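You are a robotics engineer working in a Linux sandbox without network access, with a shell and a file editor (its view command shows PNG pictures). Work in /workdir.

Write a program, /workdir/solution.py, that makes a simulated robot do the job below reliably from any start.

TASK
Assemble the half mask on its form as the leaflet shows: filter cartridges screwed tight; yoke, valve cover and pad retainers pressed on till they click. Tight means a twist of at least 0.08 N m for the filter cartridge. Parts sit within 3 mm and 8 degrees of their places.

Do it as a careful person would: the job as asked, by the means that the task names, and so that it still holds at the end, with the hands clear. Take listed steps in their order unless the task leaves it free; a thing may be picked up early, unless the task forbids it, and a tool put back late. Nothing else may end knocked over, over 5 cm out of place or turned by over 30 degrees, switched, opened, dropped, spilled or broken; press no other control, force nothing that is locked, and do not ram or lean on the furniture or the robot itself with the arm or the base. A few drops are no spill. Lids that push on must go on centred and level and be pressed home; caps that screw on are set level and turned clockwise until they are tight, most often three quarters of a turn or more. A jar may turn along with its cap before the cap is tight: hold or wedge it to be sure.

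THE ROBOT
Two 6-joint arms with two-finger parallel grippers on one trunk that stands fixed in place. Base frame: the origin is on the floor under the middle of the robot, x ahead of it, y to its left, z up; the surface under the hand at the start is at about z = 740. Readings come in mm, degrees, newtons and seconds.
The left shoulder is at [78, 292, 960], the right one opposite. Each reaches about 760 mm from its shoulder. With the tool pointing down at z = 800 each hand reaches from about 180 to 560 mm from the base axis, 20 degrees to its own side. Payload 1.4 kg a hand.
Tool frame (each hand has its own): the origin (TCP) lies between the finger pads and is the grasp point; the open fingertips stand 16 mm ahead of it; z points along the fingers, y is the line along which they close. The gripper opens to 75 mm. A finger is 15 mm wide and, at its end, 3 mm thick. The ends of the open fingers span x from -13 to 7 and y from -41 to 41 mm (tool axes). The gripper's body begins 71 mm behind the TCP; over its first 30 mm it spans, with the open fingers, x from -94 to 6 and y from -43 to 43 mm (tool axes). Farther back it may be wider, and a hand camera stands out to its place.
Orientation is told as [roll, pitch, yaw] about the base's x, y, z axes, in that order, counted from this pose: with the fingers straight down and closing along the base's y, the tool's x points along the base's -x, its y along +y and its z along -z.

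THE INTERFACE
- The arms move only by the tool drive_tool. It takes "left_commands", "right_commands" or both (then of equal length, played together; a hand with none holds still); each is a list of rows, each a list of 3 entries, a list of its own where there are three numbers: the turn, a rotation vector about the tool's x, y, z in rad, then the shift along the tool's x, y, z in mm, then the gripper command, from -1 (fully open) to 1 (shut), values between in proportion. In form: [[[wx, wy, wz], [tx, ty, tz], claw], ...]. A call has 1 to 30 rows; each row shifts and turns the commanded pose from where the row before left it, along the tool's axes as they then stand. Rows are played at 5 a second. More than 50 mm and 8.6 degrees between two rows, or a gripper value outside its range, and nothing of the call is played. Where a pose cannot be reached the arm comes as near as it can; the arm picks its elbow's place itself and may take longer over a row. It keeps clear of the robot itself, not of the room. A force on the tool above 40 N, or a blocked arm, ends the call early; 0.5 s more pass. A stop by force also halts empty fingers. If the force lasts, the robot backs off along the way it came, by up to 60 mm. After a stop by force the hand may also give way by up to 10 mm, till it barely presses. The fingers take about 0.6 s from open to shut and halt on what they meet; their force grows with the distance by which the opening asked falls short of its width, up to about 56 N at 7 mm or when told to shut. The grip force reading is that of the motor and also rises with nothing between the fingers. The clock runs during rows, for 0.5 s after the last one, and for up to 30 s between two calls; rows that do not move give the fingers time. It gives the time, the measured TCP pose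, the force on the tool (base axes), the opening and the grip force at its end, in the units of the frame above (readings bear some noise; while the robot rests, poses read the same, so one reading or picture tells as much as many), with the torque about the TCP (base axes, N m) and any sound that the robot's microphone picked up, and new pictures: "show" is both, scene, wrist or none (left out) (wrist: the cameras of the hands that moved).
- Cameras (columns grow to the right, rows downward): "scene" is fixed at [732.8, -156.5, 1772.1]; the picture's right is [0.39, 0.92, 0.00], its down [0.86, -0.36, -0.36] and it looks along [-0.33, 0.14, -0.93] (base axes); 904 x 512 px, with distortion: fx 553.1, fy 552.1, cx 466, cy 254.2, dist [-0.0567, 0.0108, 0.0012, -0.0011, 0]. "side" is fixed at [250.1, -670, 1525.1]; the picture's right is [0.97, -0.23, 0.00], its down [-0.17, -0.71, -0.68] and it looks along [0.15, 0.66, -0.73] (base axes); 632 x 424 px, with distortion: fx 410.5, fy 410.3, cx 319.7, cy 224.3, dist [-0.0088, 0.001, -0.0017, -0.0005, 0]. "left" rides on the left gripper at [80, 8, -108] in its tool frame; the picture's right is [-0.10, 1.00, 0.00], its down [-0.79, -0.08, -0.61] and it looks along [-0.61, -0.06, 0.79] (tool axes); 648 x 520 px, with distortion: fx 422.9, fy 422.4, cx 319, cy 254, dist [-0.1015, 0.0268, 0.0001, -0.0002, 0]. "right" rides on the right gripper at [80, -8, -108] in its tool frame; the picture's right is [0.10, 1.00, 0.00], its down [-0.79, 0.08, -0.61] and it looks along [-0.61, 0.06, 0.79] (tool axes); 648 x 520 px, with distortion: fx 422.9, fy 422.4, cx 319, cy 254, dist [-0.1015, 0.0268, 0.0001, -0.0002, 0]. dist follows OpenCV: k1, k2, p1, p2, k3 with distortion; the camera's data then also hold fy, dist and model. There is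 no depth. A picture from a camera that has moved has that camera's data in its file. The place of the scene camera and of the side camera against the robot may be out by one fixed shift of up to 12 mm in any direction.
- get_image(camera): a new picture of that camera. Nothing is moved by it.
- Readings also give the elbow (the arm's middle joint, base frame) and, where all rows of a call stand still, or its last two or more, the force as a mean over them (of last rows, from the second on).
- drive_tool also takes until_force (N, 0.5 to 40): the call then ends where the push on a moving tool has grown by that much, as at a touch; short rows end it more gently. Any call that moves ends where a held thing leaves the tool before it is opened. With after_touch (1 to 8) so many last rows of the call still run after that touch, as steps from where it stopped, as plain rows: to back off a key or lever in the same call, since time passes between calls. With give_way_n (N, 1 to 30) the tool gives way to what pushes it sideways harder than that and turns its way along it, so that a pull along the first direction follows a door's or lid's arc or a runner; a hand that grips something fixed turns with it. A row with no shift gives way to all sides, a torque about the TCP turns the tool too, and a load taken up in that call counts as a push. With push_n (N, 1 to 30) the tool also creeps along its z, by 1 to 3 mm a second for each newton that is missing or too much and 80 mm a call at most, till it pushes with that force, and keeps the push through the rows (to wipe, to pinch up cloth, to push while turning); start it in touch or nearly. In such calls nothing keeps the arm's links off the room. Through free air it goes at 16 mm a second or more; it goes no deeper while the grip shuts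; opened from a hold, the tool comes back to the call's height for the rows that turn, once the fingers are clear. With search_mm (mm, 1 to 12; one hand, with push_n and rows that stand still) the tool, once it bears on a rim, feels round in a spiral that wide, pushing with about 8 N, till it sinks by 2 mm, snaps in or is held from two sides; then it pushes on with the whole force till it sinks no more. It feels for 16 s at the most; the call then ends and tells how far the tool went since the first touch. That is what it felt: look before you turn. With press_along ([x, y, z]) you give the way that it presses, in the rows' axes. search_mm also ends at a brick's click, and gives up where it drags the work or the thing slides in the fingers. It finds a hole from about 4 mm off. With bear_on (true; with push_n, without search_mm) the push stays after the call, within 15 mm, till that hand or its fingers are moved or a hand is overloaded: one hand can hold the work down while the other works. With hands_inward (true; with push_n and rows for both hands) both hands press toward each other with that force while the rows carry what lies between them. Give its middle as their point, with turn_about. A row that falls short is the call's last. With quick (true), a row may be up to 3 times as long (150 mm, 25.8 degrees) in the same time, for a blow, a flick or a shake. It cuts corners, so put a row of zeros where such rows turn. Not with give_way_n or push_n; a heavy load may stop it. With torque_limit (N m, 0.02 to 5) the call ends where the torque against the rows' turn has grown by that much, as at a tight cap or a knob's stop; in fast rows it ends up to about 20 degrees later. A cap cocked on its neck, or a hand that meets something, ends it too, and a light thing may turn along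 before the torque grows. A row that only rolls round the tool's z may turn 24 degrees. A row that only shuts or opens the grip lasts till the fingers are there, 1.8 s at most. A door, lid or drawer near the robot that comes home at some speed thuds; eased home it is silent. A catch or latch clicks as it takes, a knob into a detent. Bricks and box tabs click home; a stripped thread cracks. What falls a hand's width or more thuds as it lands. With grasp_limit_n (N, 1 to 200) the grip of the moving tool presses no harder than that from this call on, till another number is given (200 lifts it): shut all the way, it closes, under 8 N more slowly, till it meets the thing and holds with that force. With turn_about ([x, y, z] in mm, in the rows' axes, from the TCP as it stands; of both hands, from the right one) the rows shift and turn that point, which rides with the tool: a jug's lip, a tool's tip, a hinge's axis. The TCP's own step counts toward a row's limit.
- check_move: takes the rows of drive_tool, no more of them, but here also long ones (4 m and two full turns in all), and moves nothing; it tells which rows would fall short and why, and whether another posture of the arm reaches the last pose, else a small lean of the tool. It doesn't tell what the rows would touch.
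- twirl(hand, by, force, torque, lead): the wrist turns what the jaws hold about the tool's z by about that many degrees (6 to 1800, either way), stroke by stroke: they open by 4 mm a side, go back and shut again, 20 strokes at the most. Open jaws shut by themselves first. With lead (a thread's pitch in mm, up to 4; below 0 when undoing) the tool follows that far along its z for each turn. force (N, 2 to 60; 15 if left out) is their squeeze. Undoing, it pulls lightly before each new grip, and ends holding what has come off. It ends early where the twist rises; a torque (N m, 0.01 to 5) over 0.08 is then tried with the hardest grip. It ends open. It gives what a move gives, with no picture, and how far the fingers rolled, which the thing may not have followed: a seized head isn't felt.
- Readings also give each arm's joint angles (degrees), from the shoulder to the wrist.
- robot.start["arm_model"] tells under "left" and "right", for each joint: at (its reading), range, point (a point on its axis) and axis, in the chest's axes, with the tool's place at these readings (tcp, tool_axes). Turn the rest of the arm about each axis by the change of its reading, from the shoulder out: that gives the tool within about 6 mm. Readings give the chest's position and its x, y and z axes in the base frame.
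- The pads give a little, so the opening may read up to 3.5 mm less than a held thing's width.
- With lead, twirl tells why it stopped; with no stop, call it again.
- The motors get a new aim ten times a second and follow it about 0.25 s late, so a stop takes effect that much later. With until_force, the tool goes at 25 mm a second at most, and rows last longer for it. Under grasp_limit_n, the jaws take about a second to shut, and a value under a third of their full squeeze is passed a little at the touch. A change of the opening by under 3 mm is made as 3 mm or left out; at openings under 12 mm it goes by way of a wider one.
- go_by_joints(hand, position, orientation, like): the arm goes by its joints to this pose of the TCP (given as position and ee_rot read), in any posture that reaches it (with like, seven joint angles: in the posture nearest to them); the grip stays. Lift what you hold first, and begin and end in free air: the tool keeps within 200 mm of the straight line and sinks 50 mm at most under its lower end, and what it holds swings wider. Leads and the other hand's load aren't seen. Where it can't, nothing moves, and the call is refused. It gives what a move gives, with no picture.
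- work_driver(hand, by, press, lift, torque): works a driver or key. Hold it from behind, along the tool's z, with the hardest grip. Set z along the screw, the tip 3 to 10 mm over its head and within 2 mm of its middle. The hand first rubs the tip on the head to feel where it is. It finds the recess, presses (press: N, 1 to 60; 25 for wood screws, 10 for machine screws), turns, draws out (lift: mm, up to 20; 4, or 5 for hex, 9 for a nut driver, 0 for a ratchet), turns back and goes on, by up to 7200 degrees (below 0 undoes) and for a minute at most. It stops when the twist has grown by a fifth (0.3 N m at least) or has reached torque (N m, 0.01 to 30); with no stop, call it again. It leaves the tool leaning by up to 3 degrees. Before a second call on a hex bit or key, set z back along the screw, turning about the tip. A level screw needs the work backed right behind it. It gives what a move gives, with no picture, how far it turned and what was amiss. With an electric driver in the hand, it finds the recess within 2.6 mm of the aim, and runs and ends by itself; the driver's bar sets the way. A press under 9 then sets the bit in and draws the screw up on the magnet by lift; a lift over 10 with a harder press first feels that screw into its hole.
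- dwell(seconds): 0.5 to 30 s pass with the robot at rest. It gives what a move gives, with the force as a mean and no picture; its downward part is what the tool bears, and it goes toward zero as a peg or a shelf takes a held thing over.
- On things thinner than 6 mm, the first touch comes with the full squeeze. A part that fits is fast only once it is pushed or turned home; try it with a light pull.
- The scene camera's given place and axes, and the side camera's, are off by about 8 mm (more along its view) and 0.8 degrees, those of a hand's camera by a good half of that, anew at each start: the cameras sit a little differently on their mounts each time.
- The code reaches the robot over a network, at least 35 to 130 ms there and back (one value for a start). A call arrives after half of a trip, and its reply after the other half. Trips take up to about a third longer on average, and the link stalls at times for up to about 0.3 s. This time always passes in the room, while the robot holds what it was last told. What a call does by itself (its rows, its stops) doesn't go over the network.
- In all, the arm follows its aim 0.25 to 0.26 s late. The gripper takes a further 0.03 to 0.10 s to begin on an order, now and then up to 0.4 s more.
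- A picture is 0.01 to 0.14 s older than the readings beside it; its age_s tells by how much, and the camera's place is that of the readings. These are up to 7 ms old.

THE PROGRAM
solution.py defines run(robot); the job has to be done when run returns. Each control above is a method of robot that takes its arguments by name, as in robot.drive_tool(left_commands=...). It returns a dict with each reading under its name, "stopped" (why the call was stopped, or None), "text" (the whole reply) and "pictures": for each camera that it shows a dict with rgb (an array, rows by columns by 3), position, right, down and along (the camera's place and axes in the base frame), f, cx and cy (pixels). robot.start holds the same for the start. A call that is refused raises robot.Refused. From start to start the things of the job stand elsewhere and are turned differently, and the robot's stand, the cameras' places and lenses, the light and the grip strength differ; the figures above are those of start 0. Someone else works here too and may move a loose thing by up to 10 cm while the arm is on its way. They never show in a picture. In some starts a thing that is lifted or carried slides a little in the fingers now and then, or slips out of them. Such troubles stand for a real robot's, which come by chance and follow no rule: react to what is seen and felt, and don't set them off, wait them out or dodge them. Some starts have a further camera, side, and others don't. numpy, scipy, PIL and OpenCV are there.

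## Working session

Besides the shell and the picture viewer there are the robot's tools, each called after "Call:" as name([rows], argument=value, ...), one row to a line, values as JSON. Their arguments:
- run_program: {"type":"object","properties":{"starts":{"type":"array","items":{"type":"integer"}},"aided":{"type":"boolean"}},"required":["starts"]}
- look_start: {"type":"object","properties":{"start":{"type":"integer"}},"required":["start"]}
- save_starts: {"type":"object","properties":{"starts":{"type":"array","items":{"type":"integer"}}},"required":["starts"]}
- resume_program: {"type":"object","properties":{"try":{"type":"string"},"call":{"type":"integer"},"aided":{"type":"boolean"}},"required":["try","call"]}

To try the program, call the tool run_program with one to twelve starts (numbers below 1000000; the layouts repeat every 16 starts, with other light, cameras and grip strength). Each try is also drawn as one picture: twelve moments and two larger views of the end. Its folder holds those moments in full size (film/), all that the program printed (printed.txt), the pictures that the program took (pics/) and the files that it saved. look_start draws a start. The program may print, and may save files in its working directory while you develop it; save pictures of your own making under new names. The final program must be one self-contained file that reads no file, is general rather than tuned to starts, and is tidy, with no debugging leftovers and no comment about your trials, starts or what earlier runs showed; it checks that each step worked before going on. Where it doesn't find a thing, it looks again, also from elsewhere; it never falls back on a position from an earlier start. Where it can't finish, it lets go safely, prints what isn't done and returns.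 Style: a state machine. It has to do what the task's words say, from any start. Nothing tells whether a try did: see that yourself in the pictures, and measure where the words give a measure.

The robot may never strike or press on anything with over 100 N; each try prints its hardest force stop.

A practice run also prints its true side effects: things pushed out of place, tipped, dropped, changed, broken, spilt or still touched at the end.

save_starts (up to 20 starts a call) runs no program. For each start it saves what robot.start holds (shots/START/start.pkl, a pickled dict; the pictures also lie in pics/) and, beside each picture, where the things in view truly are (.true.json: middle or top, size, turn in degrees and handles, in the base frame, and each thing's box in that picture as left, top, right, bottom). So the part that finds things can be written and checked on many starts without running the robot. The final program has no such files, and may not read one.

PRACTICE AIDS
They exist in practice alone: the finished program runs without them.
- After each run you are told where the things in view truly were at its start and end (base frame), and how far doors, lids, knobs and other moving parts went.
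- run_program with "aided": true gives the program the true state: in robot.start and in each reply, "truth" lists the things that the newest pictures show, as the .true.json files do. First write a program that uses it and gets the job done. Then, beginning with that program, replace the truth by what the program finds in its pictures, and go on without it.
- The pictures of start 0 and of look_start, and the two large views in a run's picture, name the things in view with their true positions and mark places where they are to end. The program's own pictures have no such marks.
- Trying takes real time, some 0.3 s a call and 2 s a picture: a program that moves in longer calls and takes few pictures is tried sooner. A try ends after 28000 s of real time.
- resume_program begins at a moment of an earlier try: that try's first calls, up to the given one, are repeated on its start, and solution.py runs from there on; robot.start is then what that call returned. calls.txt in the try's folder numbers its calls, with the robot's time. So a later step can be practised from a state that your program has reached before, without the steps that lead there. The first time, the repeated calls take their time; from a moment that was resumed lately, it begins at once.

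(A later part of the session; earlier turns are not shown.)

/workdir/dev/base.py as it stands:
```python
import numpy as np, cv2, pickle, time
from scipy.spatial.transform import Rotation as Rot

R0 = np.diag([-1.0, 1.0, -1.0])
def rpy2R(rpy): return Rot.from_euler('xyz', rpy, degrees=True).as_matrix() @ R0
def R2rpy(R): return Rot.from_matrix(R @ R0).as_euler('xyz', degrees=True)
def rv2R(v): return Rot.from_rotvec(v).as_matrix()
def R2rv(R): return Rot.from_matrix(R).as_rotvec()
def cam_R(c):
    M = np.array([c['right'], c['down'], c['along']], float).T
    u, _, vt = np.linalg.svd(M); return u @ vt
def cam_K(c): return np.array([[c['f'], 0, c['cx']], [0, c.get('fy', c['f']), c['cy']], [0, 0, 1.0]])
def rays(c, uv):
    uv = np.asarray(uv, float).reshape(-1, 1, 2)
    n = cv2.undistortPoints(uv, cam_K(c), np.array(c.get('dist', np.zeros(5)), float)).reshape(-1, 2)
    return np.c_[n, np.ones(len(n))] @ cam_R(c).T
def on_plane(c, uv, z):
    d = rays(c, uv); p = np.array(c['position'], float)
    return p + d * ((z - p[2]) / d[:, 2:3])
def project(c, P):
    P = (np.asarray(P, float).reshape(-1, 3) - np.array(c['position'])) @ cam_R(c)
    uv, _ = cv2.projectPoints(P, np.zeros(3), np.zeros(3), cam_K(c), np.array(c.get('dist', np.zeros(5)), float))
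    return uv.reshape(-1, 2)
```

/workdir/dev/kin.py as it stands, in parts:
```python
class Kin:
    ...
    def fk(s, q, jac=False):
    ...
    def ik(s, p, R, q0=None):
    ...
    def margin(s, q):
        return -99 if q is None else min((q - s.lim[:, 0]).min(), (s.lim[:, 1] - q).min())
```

Call:
run_program(starts=[0])

```text
start 0: the program ran to its end; ended at 18 s after 23 calls; force stops 0; side effects: none; picture: runs/004_start0/film.png
truly, at the start (base frame, mm): mask facepiece middle [589.0, 153.0, 773.0], turned -89.0 degrees; inlet valve middle [447.0, 154.0, 748.0], turned 134.0 degrees; inlet valve middle [475.0, 327.0, 748.0], turned -105.0 degrees; outlet valve middle [601.0, 334.0, 748.0], turned -16.0 degrees; dust pad middle [479.0, -238.0, 745.0], turned -161.0 degrees; dust pad middle [655.0, -242.0, 745.0], turned -25.0 degrees; valve cover middle [478.0, 404.0, 752.0], turned -105.0 degrees; strap yoke middle [436.0, 254.0, 746.0], turned 157.0 degrees; filter cartridge middle [302.0, 35.0, 758.0], turned 129.0 degrees; pad retainer middle [370.0, -371.0, 747.0], turned -13.0 degrees; filter cartridge middle [318.0, -79.0, 758.0], turned 15.0 degrees; pad retainer middle [554.0, -184.0, 747.0], turned 179.0 degrees
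truly, at the end (base frame, mm): mask facepiece middle [589.0, 153.0, 773.0], turned -89.0 degrees; inlet valve middle [447.0, 154.0, 748.0], turned 134.0 degrees; inlet valve middle [475.0, 327.0, 748.0], turned -105.0 degrees; outlet valve middle [601.0, 334.0, 748.0], turned -16.0 degrees; dust pad middle [479.0, -238.0, 745.0], turned -161.0 degrees; dust pad middle [655.0, -242.0, 745.0], turned -25.0 degrees; valve cover middle [478.0, 404.0, 752.0], turned -105.0 degrees; strap yoke middle [436.0, 254.0, 746.0], turned 157.0 degrees; filter cartridge middle [302.0, 35.0, 758.0], turned 129.0 degrees; pad retainer middle [370.0, -371.0, 747.0], turned -13.0 degrees; filter cartridge middle [318.0, -79.0, 758.0], turned 15.0 degrees; pad retainer middle [554.0, -184.0, 747.0], turned 179.0 degrees; leaflet middle [795.0, 97.0, 873.0], turned -88.0 degrees; yellow wedge middle [493.0, -609.0, 753.0], turned 180.0 degrees
1.8 right cmd [ 300 -300 1000] err [ 0.8 -1.1 -1.2] rot [-0.5 -0.3  0.1] F [-3.1, 1.0, -1.9] w 74.9 j [0.1, 2.6, 0.0, 97.6, 79.5, 90.5, 0.1]
3.0 left cmd [ 300  200 1000] err [-0.6 -2.   1.6] rot [-0.2  0.1  0.2] F [2.4, -0.6, 2.8] w 74.9 j [24.4, -10.5, 0.0, 108.9, 63.4, 98.0, 23.4]
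4.4 left cmd [ 450  200 1000] err [-2.9  0.5 -1.7] rot [-0.2  0.3 -0. ] F [-3.0, 0.9, -2.3] w 74.9 j [17.5, 2.6, 0.0, 103.8, 35.3, 101.0, 13.7]
6.4 left cmd [ 736.2  242.  1018. ] err [-3.8 -0.3  9.3] rot [-0.1 -1.2  0.3] F [-3.5, 0.9, 1.0] w 74.9 j [6.1, 63.4, 0.0, 16.0, 39.4, 95.5, 3.2]
7.3 left cmd [ 736.2  142.  1018. ] err [ -3.2 100.8  11.3] rot [-0.2 -1.6  0.3] F [-3.3, 0.5, 1.5] w 74.9 j [6.0, 63.3, 0.0, 16.1, 39.1, 95.4, 3.2]
8.6 left cmd [696.4 142.  931.6] err [-1.  99.9 -8. ] rot [ 0.2  0.3 -0.1] F [10.4, -1.4, 0.5] w 74.9 j [6.3, 48.7, 0.0, 63.1, 13.6, 95.1, 3.5]
9.9 left cmd [696.4 242.  931.6] err [ 2.1 97.2  2.1] rot [-0.1 -0.8  0.1] F [-6.9, -0.5, -0.5] w 74.9 j [-4.2, 47.9, 0.0, 63.1, 13.3, 86.6, -2.2]
11.1 left cmd [656.8 192.  837.9] err [ 5.2 99.   2.4] rot [ 0.1 -0.6 -0.4] F [3.5, -0.5, 1.0] w 74.9 j [1.0, 50.7, 0.0, 73.3, 10.4, 90.5, 0.3]
12.6 left cmd [639.   86.  846.6] err [ -1.6 100.4  -7.8] rot [-0.1  0.5  0.6] F [-6.5, 1.6, 0.1] w 74.9 j [8.5, 49.4, 0.0, 75.2, 12.3, 77.4, -12.7]
13.9 left cmd [678.5  85.4 940.3] err [-1.2 97.5 -7.2] rot [ 0.3  0.3 -0. ] F [6.6, -1.5, -1.0] w 74.9 j [7.4, 47.2, 0.0, 63.2, 16.6, 74.1, -11.8]
15.2 left cmd [678.5 -14.6 940.3] err [ -0.5 101.    0.3] rot [ 0.1 -0.4 -0.3] F [-14.5, 4.4, -3.6] w 74.9 j [17.4, 53.0, 0.0, 51.8, 20.3, 82.0, -5.8]
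16.6 left cmd [ 718.3  -14.2 1026.7] err [-15.3 101.  -27.1] rot [0.7 0.5 0.1] F [4.8, -2.1, -0.4] w 74.9 j [16.6, 64.9, 0.0, 18.3, 38.0, 81.3, -5.7]
17.9 left cmd [ 718.3   85.8 1026.7] err [-16.3 102.2 -46.9] rot [1.  2.6 0.5] F [8.5, -1.3, 0.2] w 74.9 j [6.3, 52.8, 0.0, 44.4, 27.4, 72.9, -11.0]
```

```bash
cd /workdir; ls -R runs/004_start0 | head -70; cat runs/004_start0/calls.txt | head; cd dev; cat > mont.py <<'EOF'
import sys,pickle,glob,cv2,numpy as np
def mont(ims,cols,out,scale=1.0,labels=None):
    ims=[cv2.resize(i,None,fx=scale,fy=scale,interpolation=cv2.INTER_CUBIC if scale>1 else cv2.INTER_AREA) if scale!=1 else i.copy() for i in ims]
    H=max(i.shape[0] for i in ims);W=max(i.shape[1] for i in ims)
    rows=(len(ims)+cols-1)//cols
    M=np.zeros((rows*H,cols*W,3),np.uint8)
    for k,i in enumerate(ims):
        i=np.ascontiguousarray(i)
        if labels is not None: cv2.putText(i,str(labels[k]),(4,16),0,.55,(255,255,0),2)
        M[k//cols*H:k//cols*H+i.shape[0],k%cols*W:k%cols*W+i.shape[1]]=i
    cv2.imwrite(out,M[:,:,::-1])
def snaps(d):
    return [pickle.load(open(f,'rb')) for f in sorted(glob.glob(d+'/**/snap_*.pkl',recursive=True))]
EOF
python3 -c "
from mont import *
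S=snaps('../runs/004_start0')
mont([s['pictures'][s['cam']]['rgb'][::-1,::-1] for s in S],4,'../tmp/m.png',.7,range(len(S)))
print(S[0].keys())"
```

```text
runs/004_start0:
calls.txt
film
film.png
pics
printed.txt
snap_000.pkl
snap_001.pkl
snap_002.pkl
snap_003.pkl
snap_004.pkl
snap_005.pkl
snap_006.pkl
snap_007.pkl
snap_008.pkl
snap_009.pkl
solution.py

runs/004_start0/film:
00_0s.png
01_0s.png
02_6s.png
03_6s.png
04_6s.png
05_13s.png
06_13s.png
07_18s.png
08_18s.png
09_18s.png
10_18s.png
11_18s.png

runs/004_start0/pics:
000_left.json
000_left.png
000_right.json
000_right.png
000_scene.json
000_scene.png
000_side.json
000_side.png
006_left.json
006_left.png
008_left.json
008_left.png
010_left.json
010_left.png
012_left.json
012_left.png
014_left.json
014_left.png
017_left.json
017_left.png
019_left.json
019_left.png
021_left.json
021_left.png
023_left.json
023_left.png
026_left.json
026_left.png
1 1.8 s drive_tool
2 3.0 s drive_tool
3 4.4 s drive_tool
4 6.4 s drive_tool
5 6.5 s get_image
6 7.3 s drive_tool
7 7.3 s get_image
8 8.6 s drive_tool
9 8.7 s get_image
10 9.9 s drive_tool
dict_keys(['stopped', 'text', 'taken', 'pictures', 'tag', 'cam', 'reading'])
```

View /workdir/tmp/m.png

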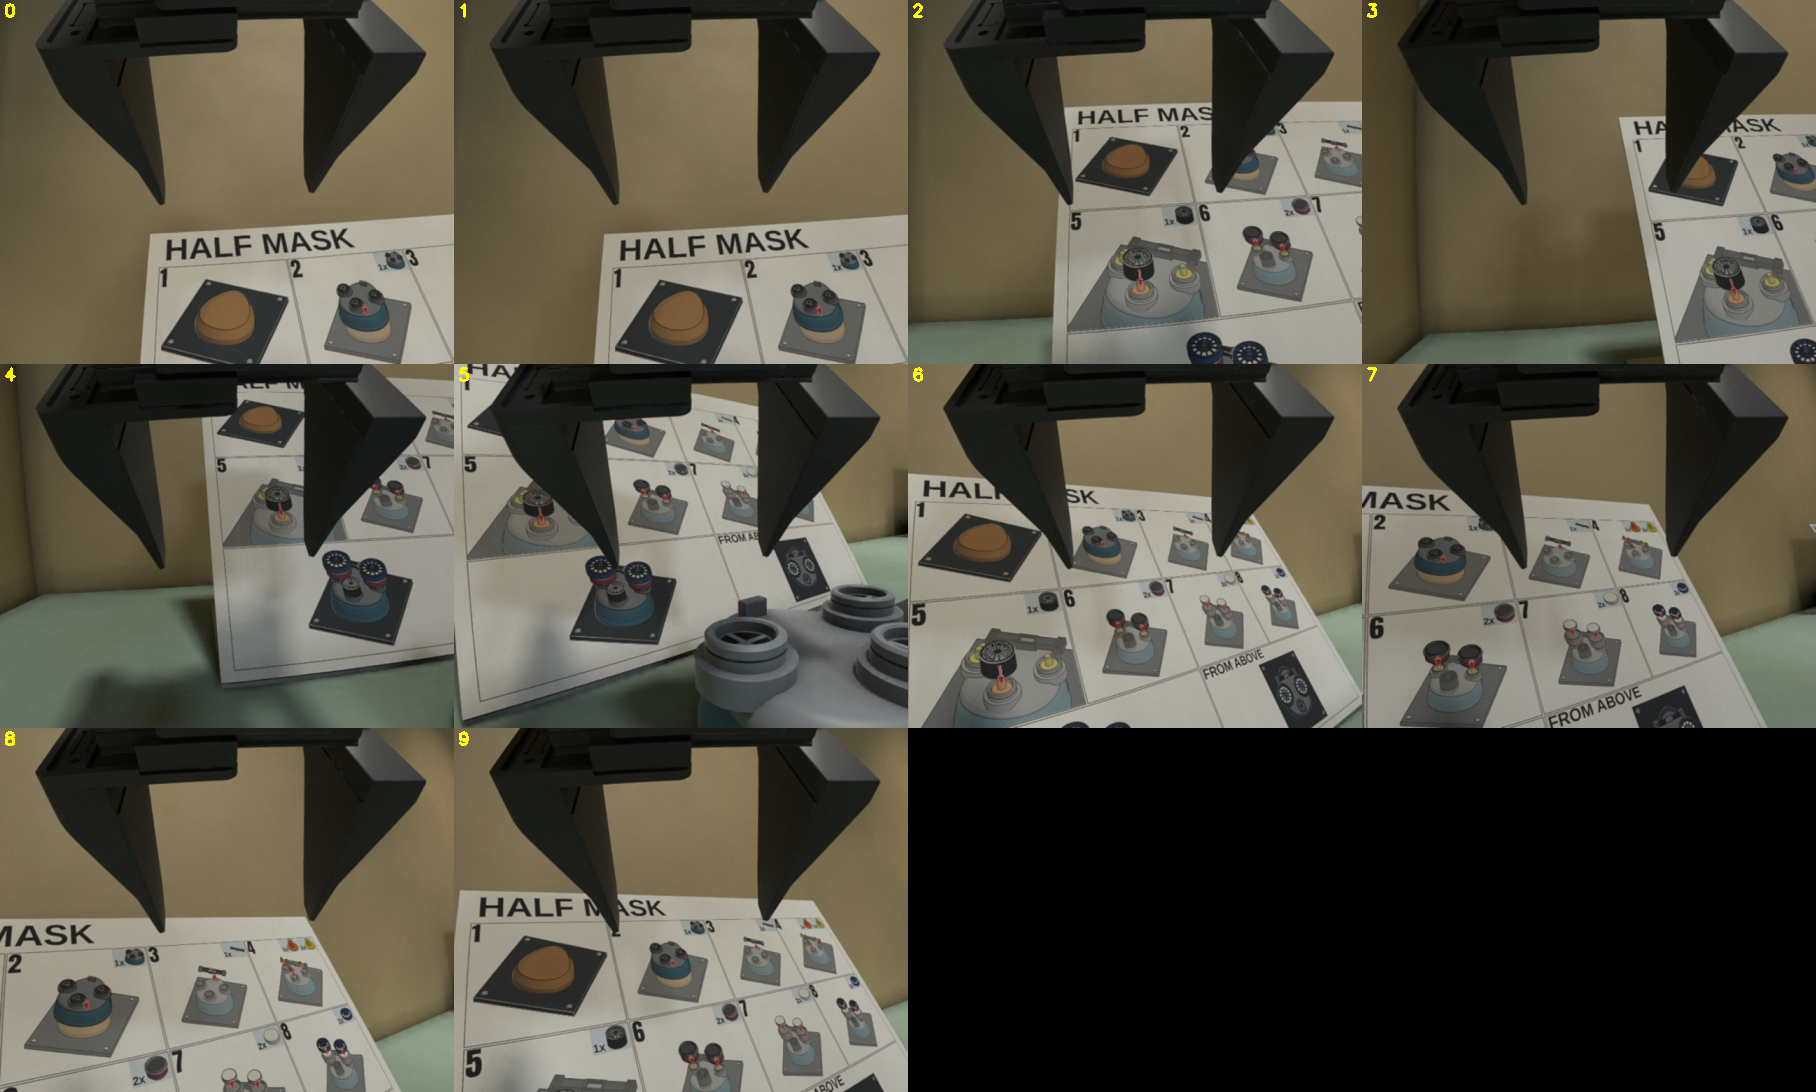

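```bash
cd /workdir/dev; cat > mot1.py <<'EOF'

CAM_T = {'left': np.array([80, 8, -108.]), 'right': np.array([80, -8, -108.])}
SH = {'left': np.array([60, 300.]), 'right': np.array([60, -300.])}
def tool_R(yaw, tilt, spin=0):
    return Rot.from_euler('zyz', [spin, -tilt, yaw], degrees=True).as_matrix() @ R0
def bearing(h, p): return np.degrees(np.arctan2(p[1] - SH[h][1], p[0] - SH[h][0]))

class Bot:
    def __init__(s, robot):
        s.r = robot; s.last = robot.start; s.n = 0
        s.kin = {h: Kin(robot.start['arm_model'][h], np.array(robot.start['chest position'])) for h in ('left', 'right')}
        s.cmd = {h: s.pose(h) for h in ('left', 'right')}
        s.claw = {'left': -1.0, 'right': -1.0}
        s.verbose = True
    def pose(s, h):
        return np.array(s.last[h + '_position'], float), rpy2R(s.last[h + '_ee_rot'])
    def q(s, h): return np.array(s.last[h + '_joint angles'], float)[[0, 1, 3, 4, 5, 6]]
    def ok(s, h, p, R, m=2):
        q = s.kin[h].ik(np.array(p, float), R)
        return s.kin[h].margin(q) > m and q[2] > 18
    def rows(s, h, path):
        out = []
        for p, R in path:
            p0, Ra = s.cmd[h]
            out.append([list(map(float, R2rv(Ra.T @ R))), list(map(float, Ra.T @ (p - p0))), float(s.claw[h])])
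            s.cmd[h] = (p, R)
        return out
    def line(s, h, p, R, step=45, turn=8):
        p0, Ra = s.cmd[h]; p = np.array(p, float)
        w = R2rv(Ra.T @ R)
        n = int(max(1, np.ceil(np.linalg.norm(p - p0) / step), np.ceil(np.degrees(np.linalg.norm(w)) / turn)))
        return [(p0 + (p - p0) * i / n, Ra @ rv2R(w * i / n)) for i in range(1, n + 1)]
    def jline(s, h, p, R, step=45, turn=8):
        k = s.kin[h]; qa = k.ik(*s.cmd[h], s.q(h)); qb = k.ik(np.array(p, float), R)
        n = 1
        while True:
            P = [k.fk(qa + (qb - qa) * i / n) for i in range(n + 1)]
            if all(np.linalg.norm(a[0] - b[0]) < step and np.degrees(np.linalg.norm(R2rv(a[1].T @ b[1]))) < turn for a, b in zip(P, P[1:])): break
            n += 1
        return P[1:-1] + [(np.array(p, float), R)]
    def drive(s, h, rows, **kw):
        for i in range(0, len(rows), 30):
            s.last = s.r.drive_tool(**{h + '_commands': rows[i:i + 30]}, **kw)
            if s.last['stopped']: print('STOPPED', s.last['stopped'])
        return s.last
    def move(s, h, p, R, step=45, turn=8, claw=None, joint=False, **kw):
        if claw is not None: s.claw[h] = claw
        r = s.drive(h, s.rows(h, (s.jline if joint else s.line)(h, p, R, step, turn)), **kw)
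        q, Q = s.pose(h)
        if s.verbose: print('%.1f' % r['t'], h, 'cmd', np.round(p, 1), 'err', np.round(q - p, 1), 'rot', np.degrees(R2rv(Q @ R.T)).round(1), 'F', r[h + '_force'], 'w', r[h+'_grip_width'], 'j', s.q(h))
        return r
    def snap(s, cam, tag=''):
        r = s.r.get_image(camera=cam)
        d = {k: v for k, v in r.items()}; d['tag'] = tag; d['cam'] = cam; d['cmd'] = dict(s.cmd)
        d['reading'] = {k: v for k, v in s.last.items() if k not in ('pictures', 'text')}
        pickle.dump(d, open('snap_%03d.pkl' % s.n, 'wb')); s.n += 1
        return r['pictures'][cam]
    def view(s, h, tgt, dist, tilt, dyaw=0, spin=0, ang=27, tag='', zmin=0):
        R = tool_R(bearing(h, tgt) + dyaw, tilt, spin)
        d = R @ np.array([-np.sin(np.radians(ang)), 0, np.cos(np.radians(ang))])
        p = np.array(tgt, float) - d * dist - R @ CAM_T[h]
        if not s.ok(h, p, R) or p[2] < zmin:
            print('skip', tag, p.round(), tilt, dyaw); return False
        s.move(h, p, R, joint=True)
        s.snap(h, tag); return True
def things(robot, name):
    out = {}
    for t in robot.start['truth']:
        if t['name'] == name: out[tuple(t['centre'])] = t
    return list(out.values())
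EOF
cat > e2.py <<'EOF'

def run(robot):
    np.set_printoptions(suppress=True, linewidth=200)
    b = Bot(robot)
    print(str(robot.start['truth'])[:600])
    b.move('right', [300, -400, 980], rpy2R([0, -10, 0]), joint=True)
    h = 'left'
    def orbit(h, tgt, tag, views, zmin):
        b.move(h, [b.cmd[h][0][0], b.cmd[h][0][1], max(880, b.cmd[h][0][2])], b.cmd[h][1])
        for i, (dist, tilt, dyaw, ang) in enumerate(views):
            b.view(h, tgt, dist, tilt, dyaw, 0, ang, tag, zmin)
    V = [(190, 0, 0, 20), (185, 25, 0, 25), (190, 45, 0, 25)]
    orbit(h, [436, 254, 746], 'yoke', [(180, -12, 0, 12), (180, 0, 60, 20), (180, 0, -30, 20), (185, 35, 0, 22), (185, 35, 40, 22)], 775)
    orbit(h, [475, 327, 748], 'inlet', [(175, 0, 0, 20), (175, 40, 0, 22)], 775)
    orbit(h, [478, 404, 755], 'cover', [(175, -10, 0, 15), (175, 20, 0, 22), (175, 42, 0, 22)], 785)
    orbit(h, [589, 153, 790], 'face', [(260, 10, 0, 10), (220, 20, 0, 15), (220, 45, 0, 20), (220, 40, 35, 20), (220, 40, -35, 20), (240, 15, 50, 10), (240, 15, -50, 10)], 830)
    orbit(h, [566, -20, 760], 'form', [(330, 15, 0, 15), (280, 25, 0, 15), (280, 40, 0, 20), (280, 35, 30, 20), (280, 35, -30, 20)], 850)
    b.move(h, [350, 350, 950], rpy2R([0, -15, 0]), joint=True)
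    h = 'right'
    orbit(h, [370, -371, 747], 'retainer', [(185, -15, 0, 12), (185, 15, 0, 22), (185, 42, 0, 22)], 775)
    orbit(h, [479, -238, 745], 'pad', [(185, 0, 0, 15), (185, 42, 0, 22)], 775)
    orbit(h, [318, -79, 765], 'cart', [(185, -15, 0, 12), (185, 15, 0, 22), (185, 42, 0, 22)], 795)
    orbit(h, [566, -20, 760], 'form', [(330, 15, 0, 15), (280, 25, 0, 15), (280, 40, 0, 20), (280, 35, 30, 20), (280, 35, -30, 20)], 850)
    bot = np.array([708, 0, 742.]); up = np.array([138, 0, 254.]) / 289
    for v, y, tilt in ((50, -10, 40), (130, -30, 48), (215, -30, 52)):
        b.view(h, bot + up * v + [0, y, 0], 230, tilt, -15, 0, 18, 'leaflet', 800)
EOF
cat base.py kin.py mot1.py e2.py > ../solution.py
```

```text
(no output)
```

Call:
run_program(starts=[0], aided=true)

```text
start 0: the program ran to its end; ended at 66 s after 67 calls; force stops 0; side effects: none; picture: runs/005_start0/film.png
truly, at the start (base frame, mm): mask facepiece middle [589.0, 153.0, 773.0], turned -89.0 degrees; inlet valve middle [447.0, 154.0, 748.0], turned 134.0 degrees; inlet valve middle [475.0, 327.0, 748.0], turned -105.0 degrees; outlet valve middle [601.0, 334.0, 748.0], turned -16.0 degrees; dust pad middle [479.0, -238.0, 745.0], turned -161.0 degrees; dust pad middle [655.0, -242.0, 745.0], turned -25.0 degrees; valve cover middle [478.0, 404.0, 752.0], turned -105.0 degrees; strap yoke middle [436.0, 254.0, 746.0], turned 157.0 degrees; filter cartridge middle [302.0, 35.0, 758.0], turned 129.0 degrees; pad retainer middle [370.0, -371.0, 747.0], turned -13.0 degrees; filter cartridge middle [318.0, -79.0, 758.0], turned 15.0 degrees; pad retainer middle [554.0, -184.0, 747.0], turned 179.0 degrees
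truly, at the end (base frame, mm): mask facepiece middle [589.0, 153.0, 773.0], turned -89.0 degrees; inlet valve middle [447.0, 154.0, 748.0], turned 134.0 degrees; inlet valve middle [475.0, 327.0, 748.0], turned -105.0 degrees; outlet valve middle [601.0, 334.0, 748.0], turned -16.0 degrees; dust pad middle [479.0, -238.0, 745.0], turned -161.0 degrees; dust pad middle [655.0, -242.0, 745.0], turned -25.0 degrees; valve cover middle [478.0, 404.0, 752.0], turned -105.0 degrees; strap yoke middle [436.0, 254.0, 746.0], turned 157.0 degrees; filter cartridge middle [302.0, 35.0, 758.0], turned 129.0 degrees; pad retainer middle [366.0, -459.0, 747.0], turned -12.0 degrees; filter cartridge middle [318.0, -79.0, 758.0], turned 15.0 degrees; pad retainer middle [554.0, -184.0, 747.0], turned 179.0 degrees; leaflet middle [795.0, 97.0, 873.0], turned -88.0 degrees
-1.0, 0.1, -1.3] w 74.9 j [-10.1   2.3 108.8  54.1  87.  -10.1]
41.2 right cmd [ 300. -400.  980.] err [-0.3  0.9 -1.3] rot [-0.1  0.5 -0. ] F [1.0, -0.6, -0.6] w 74.9 j [-21.1  -2.2 106.1  67.1  86.7 -20.9]
43.0 right cmd [ 429.3 -376.4  806.7] err [ 1.5 -2.6 -2. ] rot [ 0.1 -0.5  0. ] F [-10.4, 1.7, 0.7] w 74.9 j [-12.2  57.1  64.5  72.9  89.7   0.5]
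44.5 right cmd [ 365.8 -361.8  811.1] err [ 0.9 -1.2 -1.3] rot [-0.   0.2  0.2] F [6.9, -2.7, -1.9] w 74.9 j [-11.6  17.3 125.5  22.5  90.4   1.1]
46.1 right cmd [ 338.1 -355.5  801.4] err [ 0.2  0.2 -1. ] rot [0.  0.1 0.2] F [4.7, -2.8, -4.0] w 74.9 j [-10.7   1.  161.4 -24.3  91.4   1.5]
47.2 right cmd [ 338.1 -355.5  880. ] err [-3.   1.4  0.7] rot [-0.   0.2  0.1] F [0.7, -0.1, -3.9] w 74.9 j [-10.4 -19.8 151.8   6.2  91.6   1.7]
49.2 right cmd [ 509.6 -225.4  815.7] err [0.9 2.4 2.1] rot [ 0.1 -0.1 -0.1] F [-9.5, -1.4, -0.6] w 74.9 j [ 9.6 60.7 50.1 69.1 89.9  1.3]
51.1 right cmd [ 443.6 -235.1  799.4] err [ 0.2  0.4 -2.5] rot [-0.   0.3  0.1] F [5.0, 0.4, -2.7] w 74.9 j [ 10.   20.2 136.8 -18.7  91.    1.1]
52.1 right cmd [ 443.6 -235.1  880. ] err [-2.2 -0.6 -1.6] rot [ 0.   0.4 -0.1] F [0.2, 1.5, -4.7] w 74.9 j [  9.9   5.9 130.3   2.1  90.9   1.2]
54.5 right cmd [357.6 -34.5 824.7] err [-0.9 -0.7  1.9] rot [ 0.2 -0.4 -0.1] F [3.2, 2.7, 0.0] w 74.9 j [41.6 61.3 51.4 81.9 89.9  1. ]
56.0 right cmd [308.2 -76.9 829.1] err [ 1.7  0.6 -1. ] rot [-0.3  0.3 -0.2] F [3.7, 4.6, -1.0] w 74.9 j [ 41.8  19.  117.9  28.5  90.4   1.3]
57.5 right cmd [286.5 -95.4 819.4] err [ 0.1  1.5 -1.6] rot [-0.3  0.1 -0.2] F [4.2, 1.6, -0.6] w 74.9 j [ 43.1   0.5 154.7 -16.8  92.    1.9]
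58.6 right cmd [286.5 -95.4 880. ] err [-2.5  0.5 -2.9] rot [-0.5  0.2 -0.1] F [0.7, -1.9, -3.8] w 74.9 j [ 43.3 -12.7 147.8   3.4  92.    2. ]
skip form [510. -42. 962.] 15 0
60.7 right cmd [508.  -42.9 910.4] err [1.  1.6 2. ] rot [ 0.1 -0.3  0.1] F [-11.5, -4.6, -1.6] w 74.9 j [30.  43.9 60.2 50.5 90.4  0.9]
61.9 right cmd [464.3 -67.1 868.7] err [ 2.9  1.3 -3.1] rot [0.1 0.  0.1] F [6.5, 4.0, -0.6] w 74.9 j [ 30.1  24.3 108.6   7.1  90.6   0.8]
63.6 right cmd [ 506.6 -103.2  878. ] err [0.5 1.5 1. ] rot [ 0.1 -0.4 -0.4] F [-4.7, -0.7, -0.8] w 74.9 j [ 19.5  33.1  88.3  29.7  68.8 -33.7]
65.8 right cmd [464.3 -10.1 878. ] err [-1.4 -0.9  1.7] rot [0.  0.1 0.1] F [-4.6, -6.0, -0.9] w 74.9 j [ 40.2  35.3  84.2  32.7 112.1  35.5]
skip leaflet [667. -11. 877.] 40 -15
skip leaflet [693. -30. 937.] 48 -15
skip leaflet [ 729.  -29. 1006.] 52 -15
```

```bash
cd /workdir/dev; python3 -c "
from mont import *
S=snaps(sorted(glob.glob('../runs/*'))[-1])
print([(i,s['tag']) for i,s in enumerate(S)])
for k in range(0,len(S),12):
    mont([s['pictures'][s['cam']]['rgb'][::-1,::-1] for s in S[k:k+12]],4,'../tmp/m%d.png'%(k//12),.75,range(k,len(S)))
"
```

```text
[(0, 'yoke'), (1, 'yoke'), (2, 'yoke'), (3, 'yoke'), (4, 'inlet'), (5, 'inlet'), (6, 'cover'), (7, 'cover'), (8, 'face'), (9, 'face'), (10, 'face'), (11, 'face'), (12, 'form'), (13, 'form'), (14, 'form'), (15, 'form'), (16, 'retainer'), (17, 'retainer'), (18, 'retainer'), (19, 'pad'), (20, 'pad'), (21, 'cart'), (22, 'cart'), (23, 'cart'), (24, 'form'), (25, 'form'), (26, 'form'), (27, 'form')]
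```

View /workdir/tmp/m0.png

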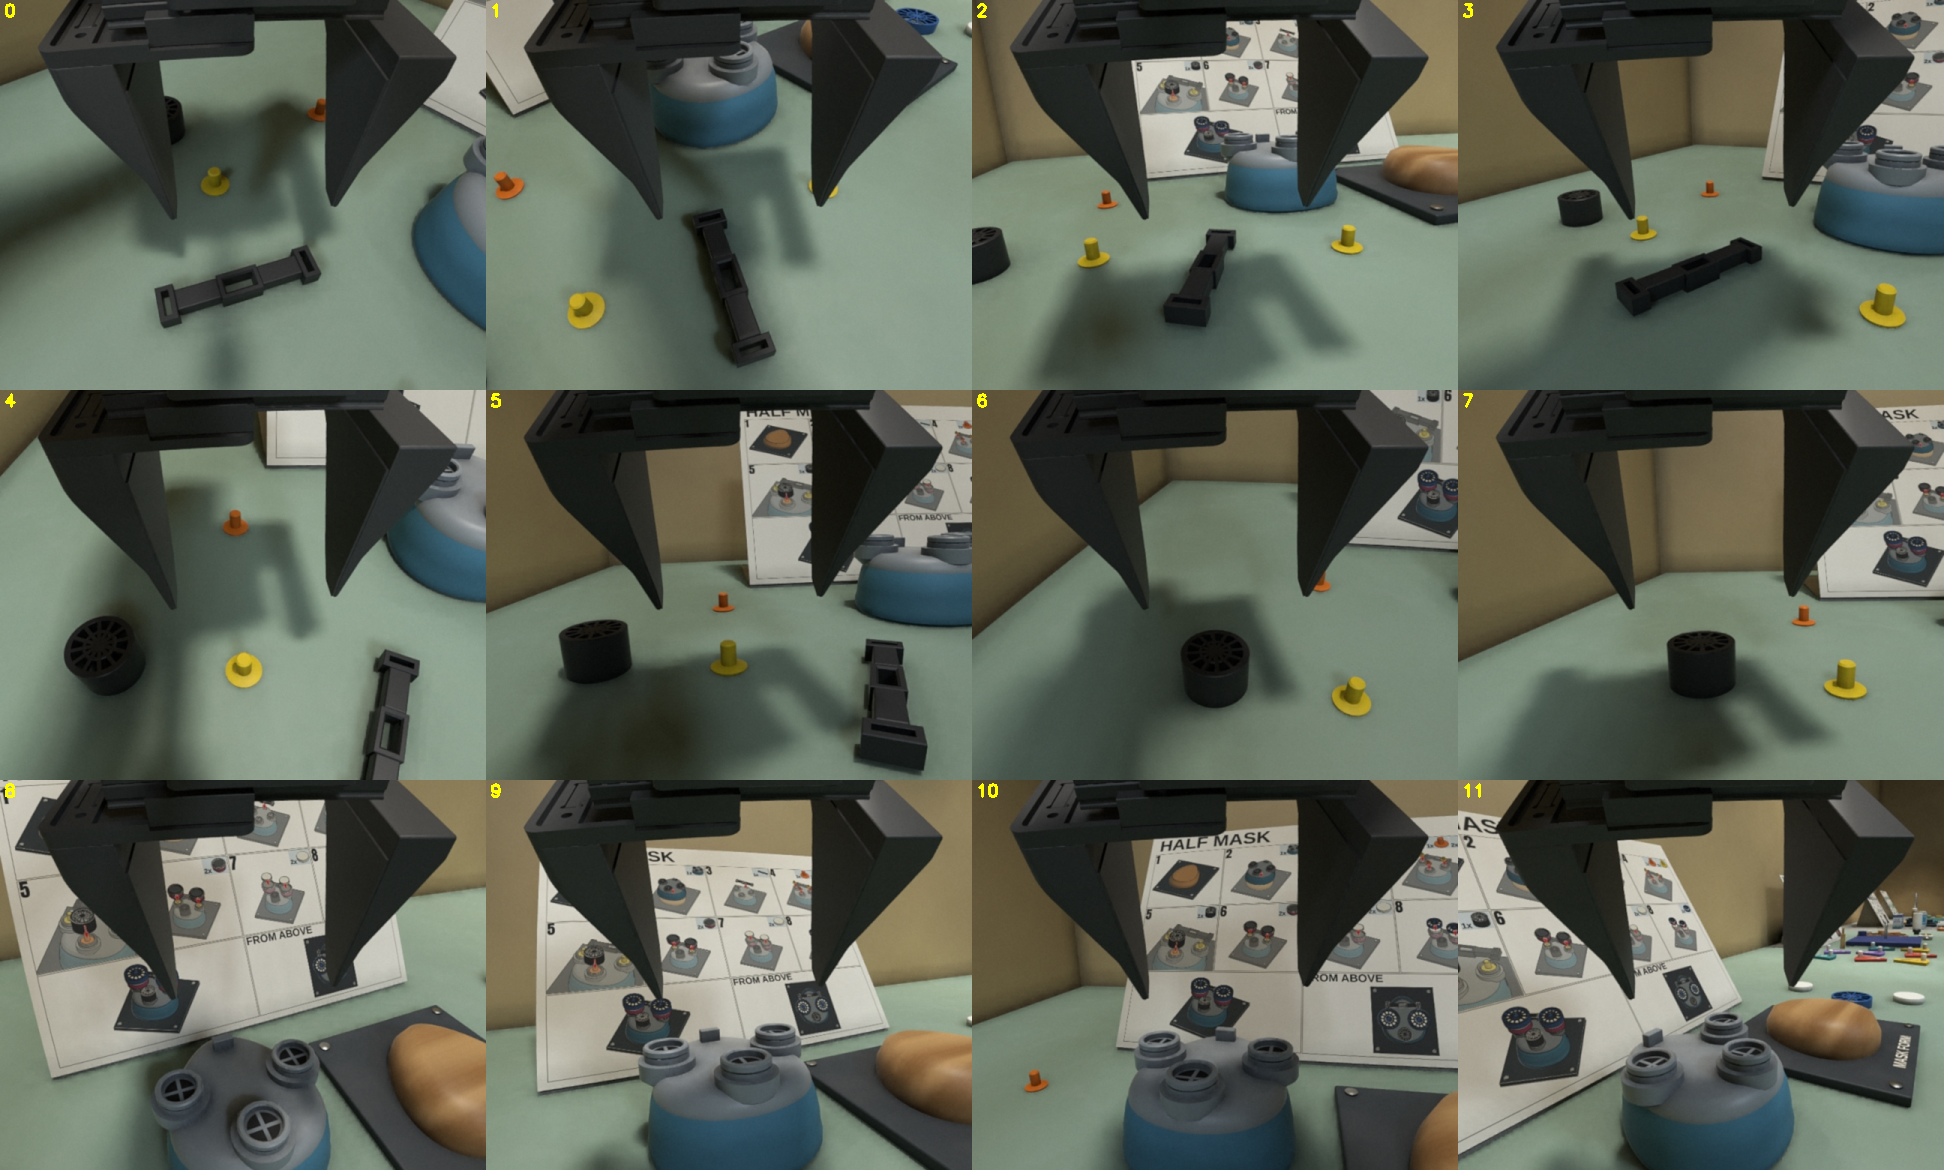

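View /workdir/tmp/m1.png

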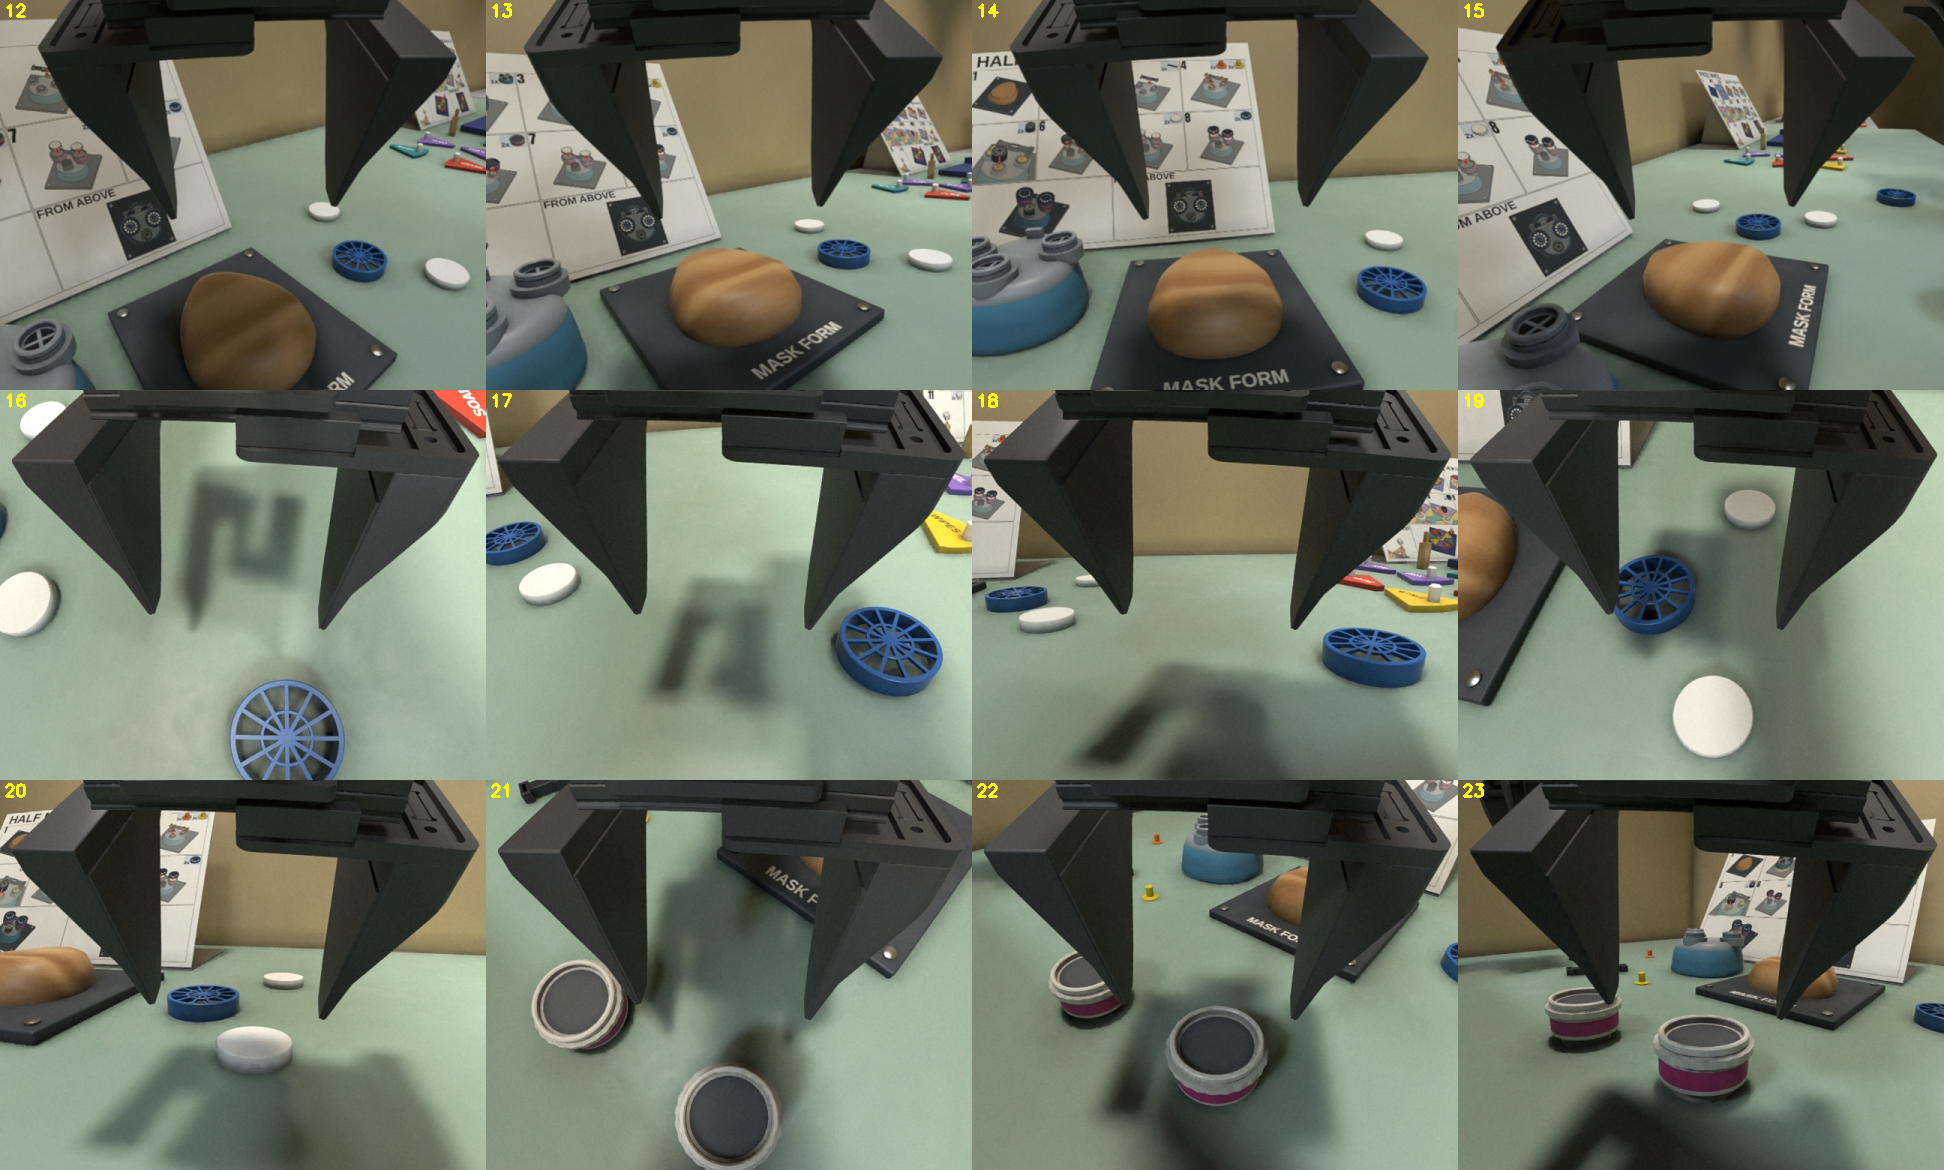

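```bash
cd /workdir/dev; python3 -c "
from mont import *
S=snaps('../runs/005_start0')
S0=snaps('../runs/004_start0')
g=lambda s:s['pictures'][s['cam']]['rgb'][::-1,::-1]
def c(s,x,y,w=280,h=200):
    im=g(s); x=int(np.clip(x-w//2,0,648-w)); y=int(np.clip(y-h//2,0,520-h)); im=im[y:y+h,x:x+w].astype(float)
    return (255*(im/im.max())**.8).astype(np.uint8)
mont([c(S[8],320,430),c(S[9],330,410),c(S[10],320,410),c(S[11],330,400),c(S0[5],500,420),c(S0[5],280,330)],3,'../tmp/m0.png',2.3)
mont([c(S[0],320,380,240,150),c(S[3],310,360,240,150),c(S[5],240,350,240,150),c(S[23],330,370,240,150),c(S[22],330,370,240,150),c(S[18],520,350,240,150),c(S[20],300,340,240,150),c(S[7],400,370,240,150),c(S0[2],180,380,240,150)],3,'../tmp/m1.png',2.6)
"
```

```text
(no output)
```

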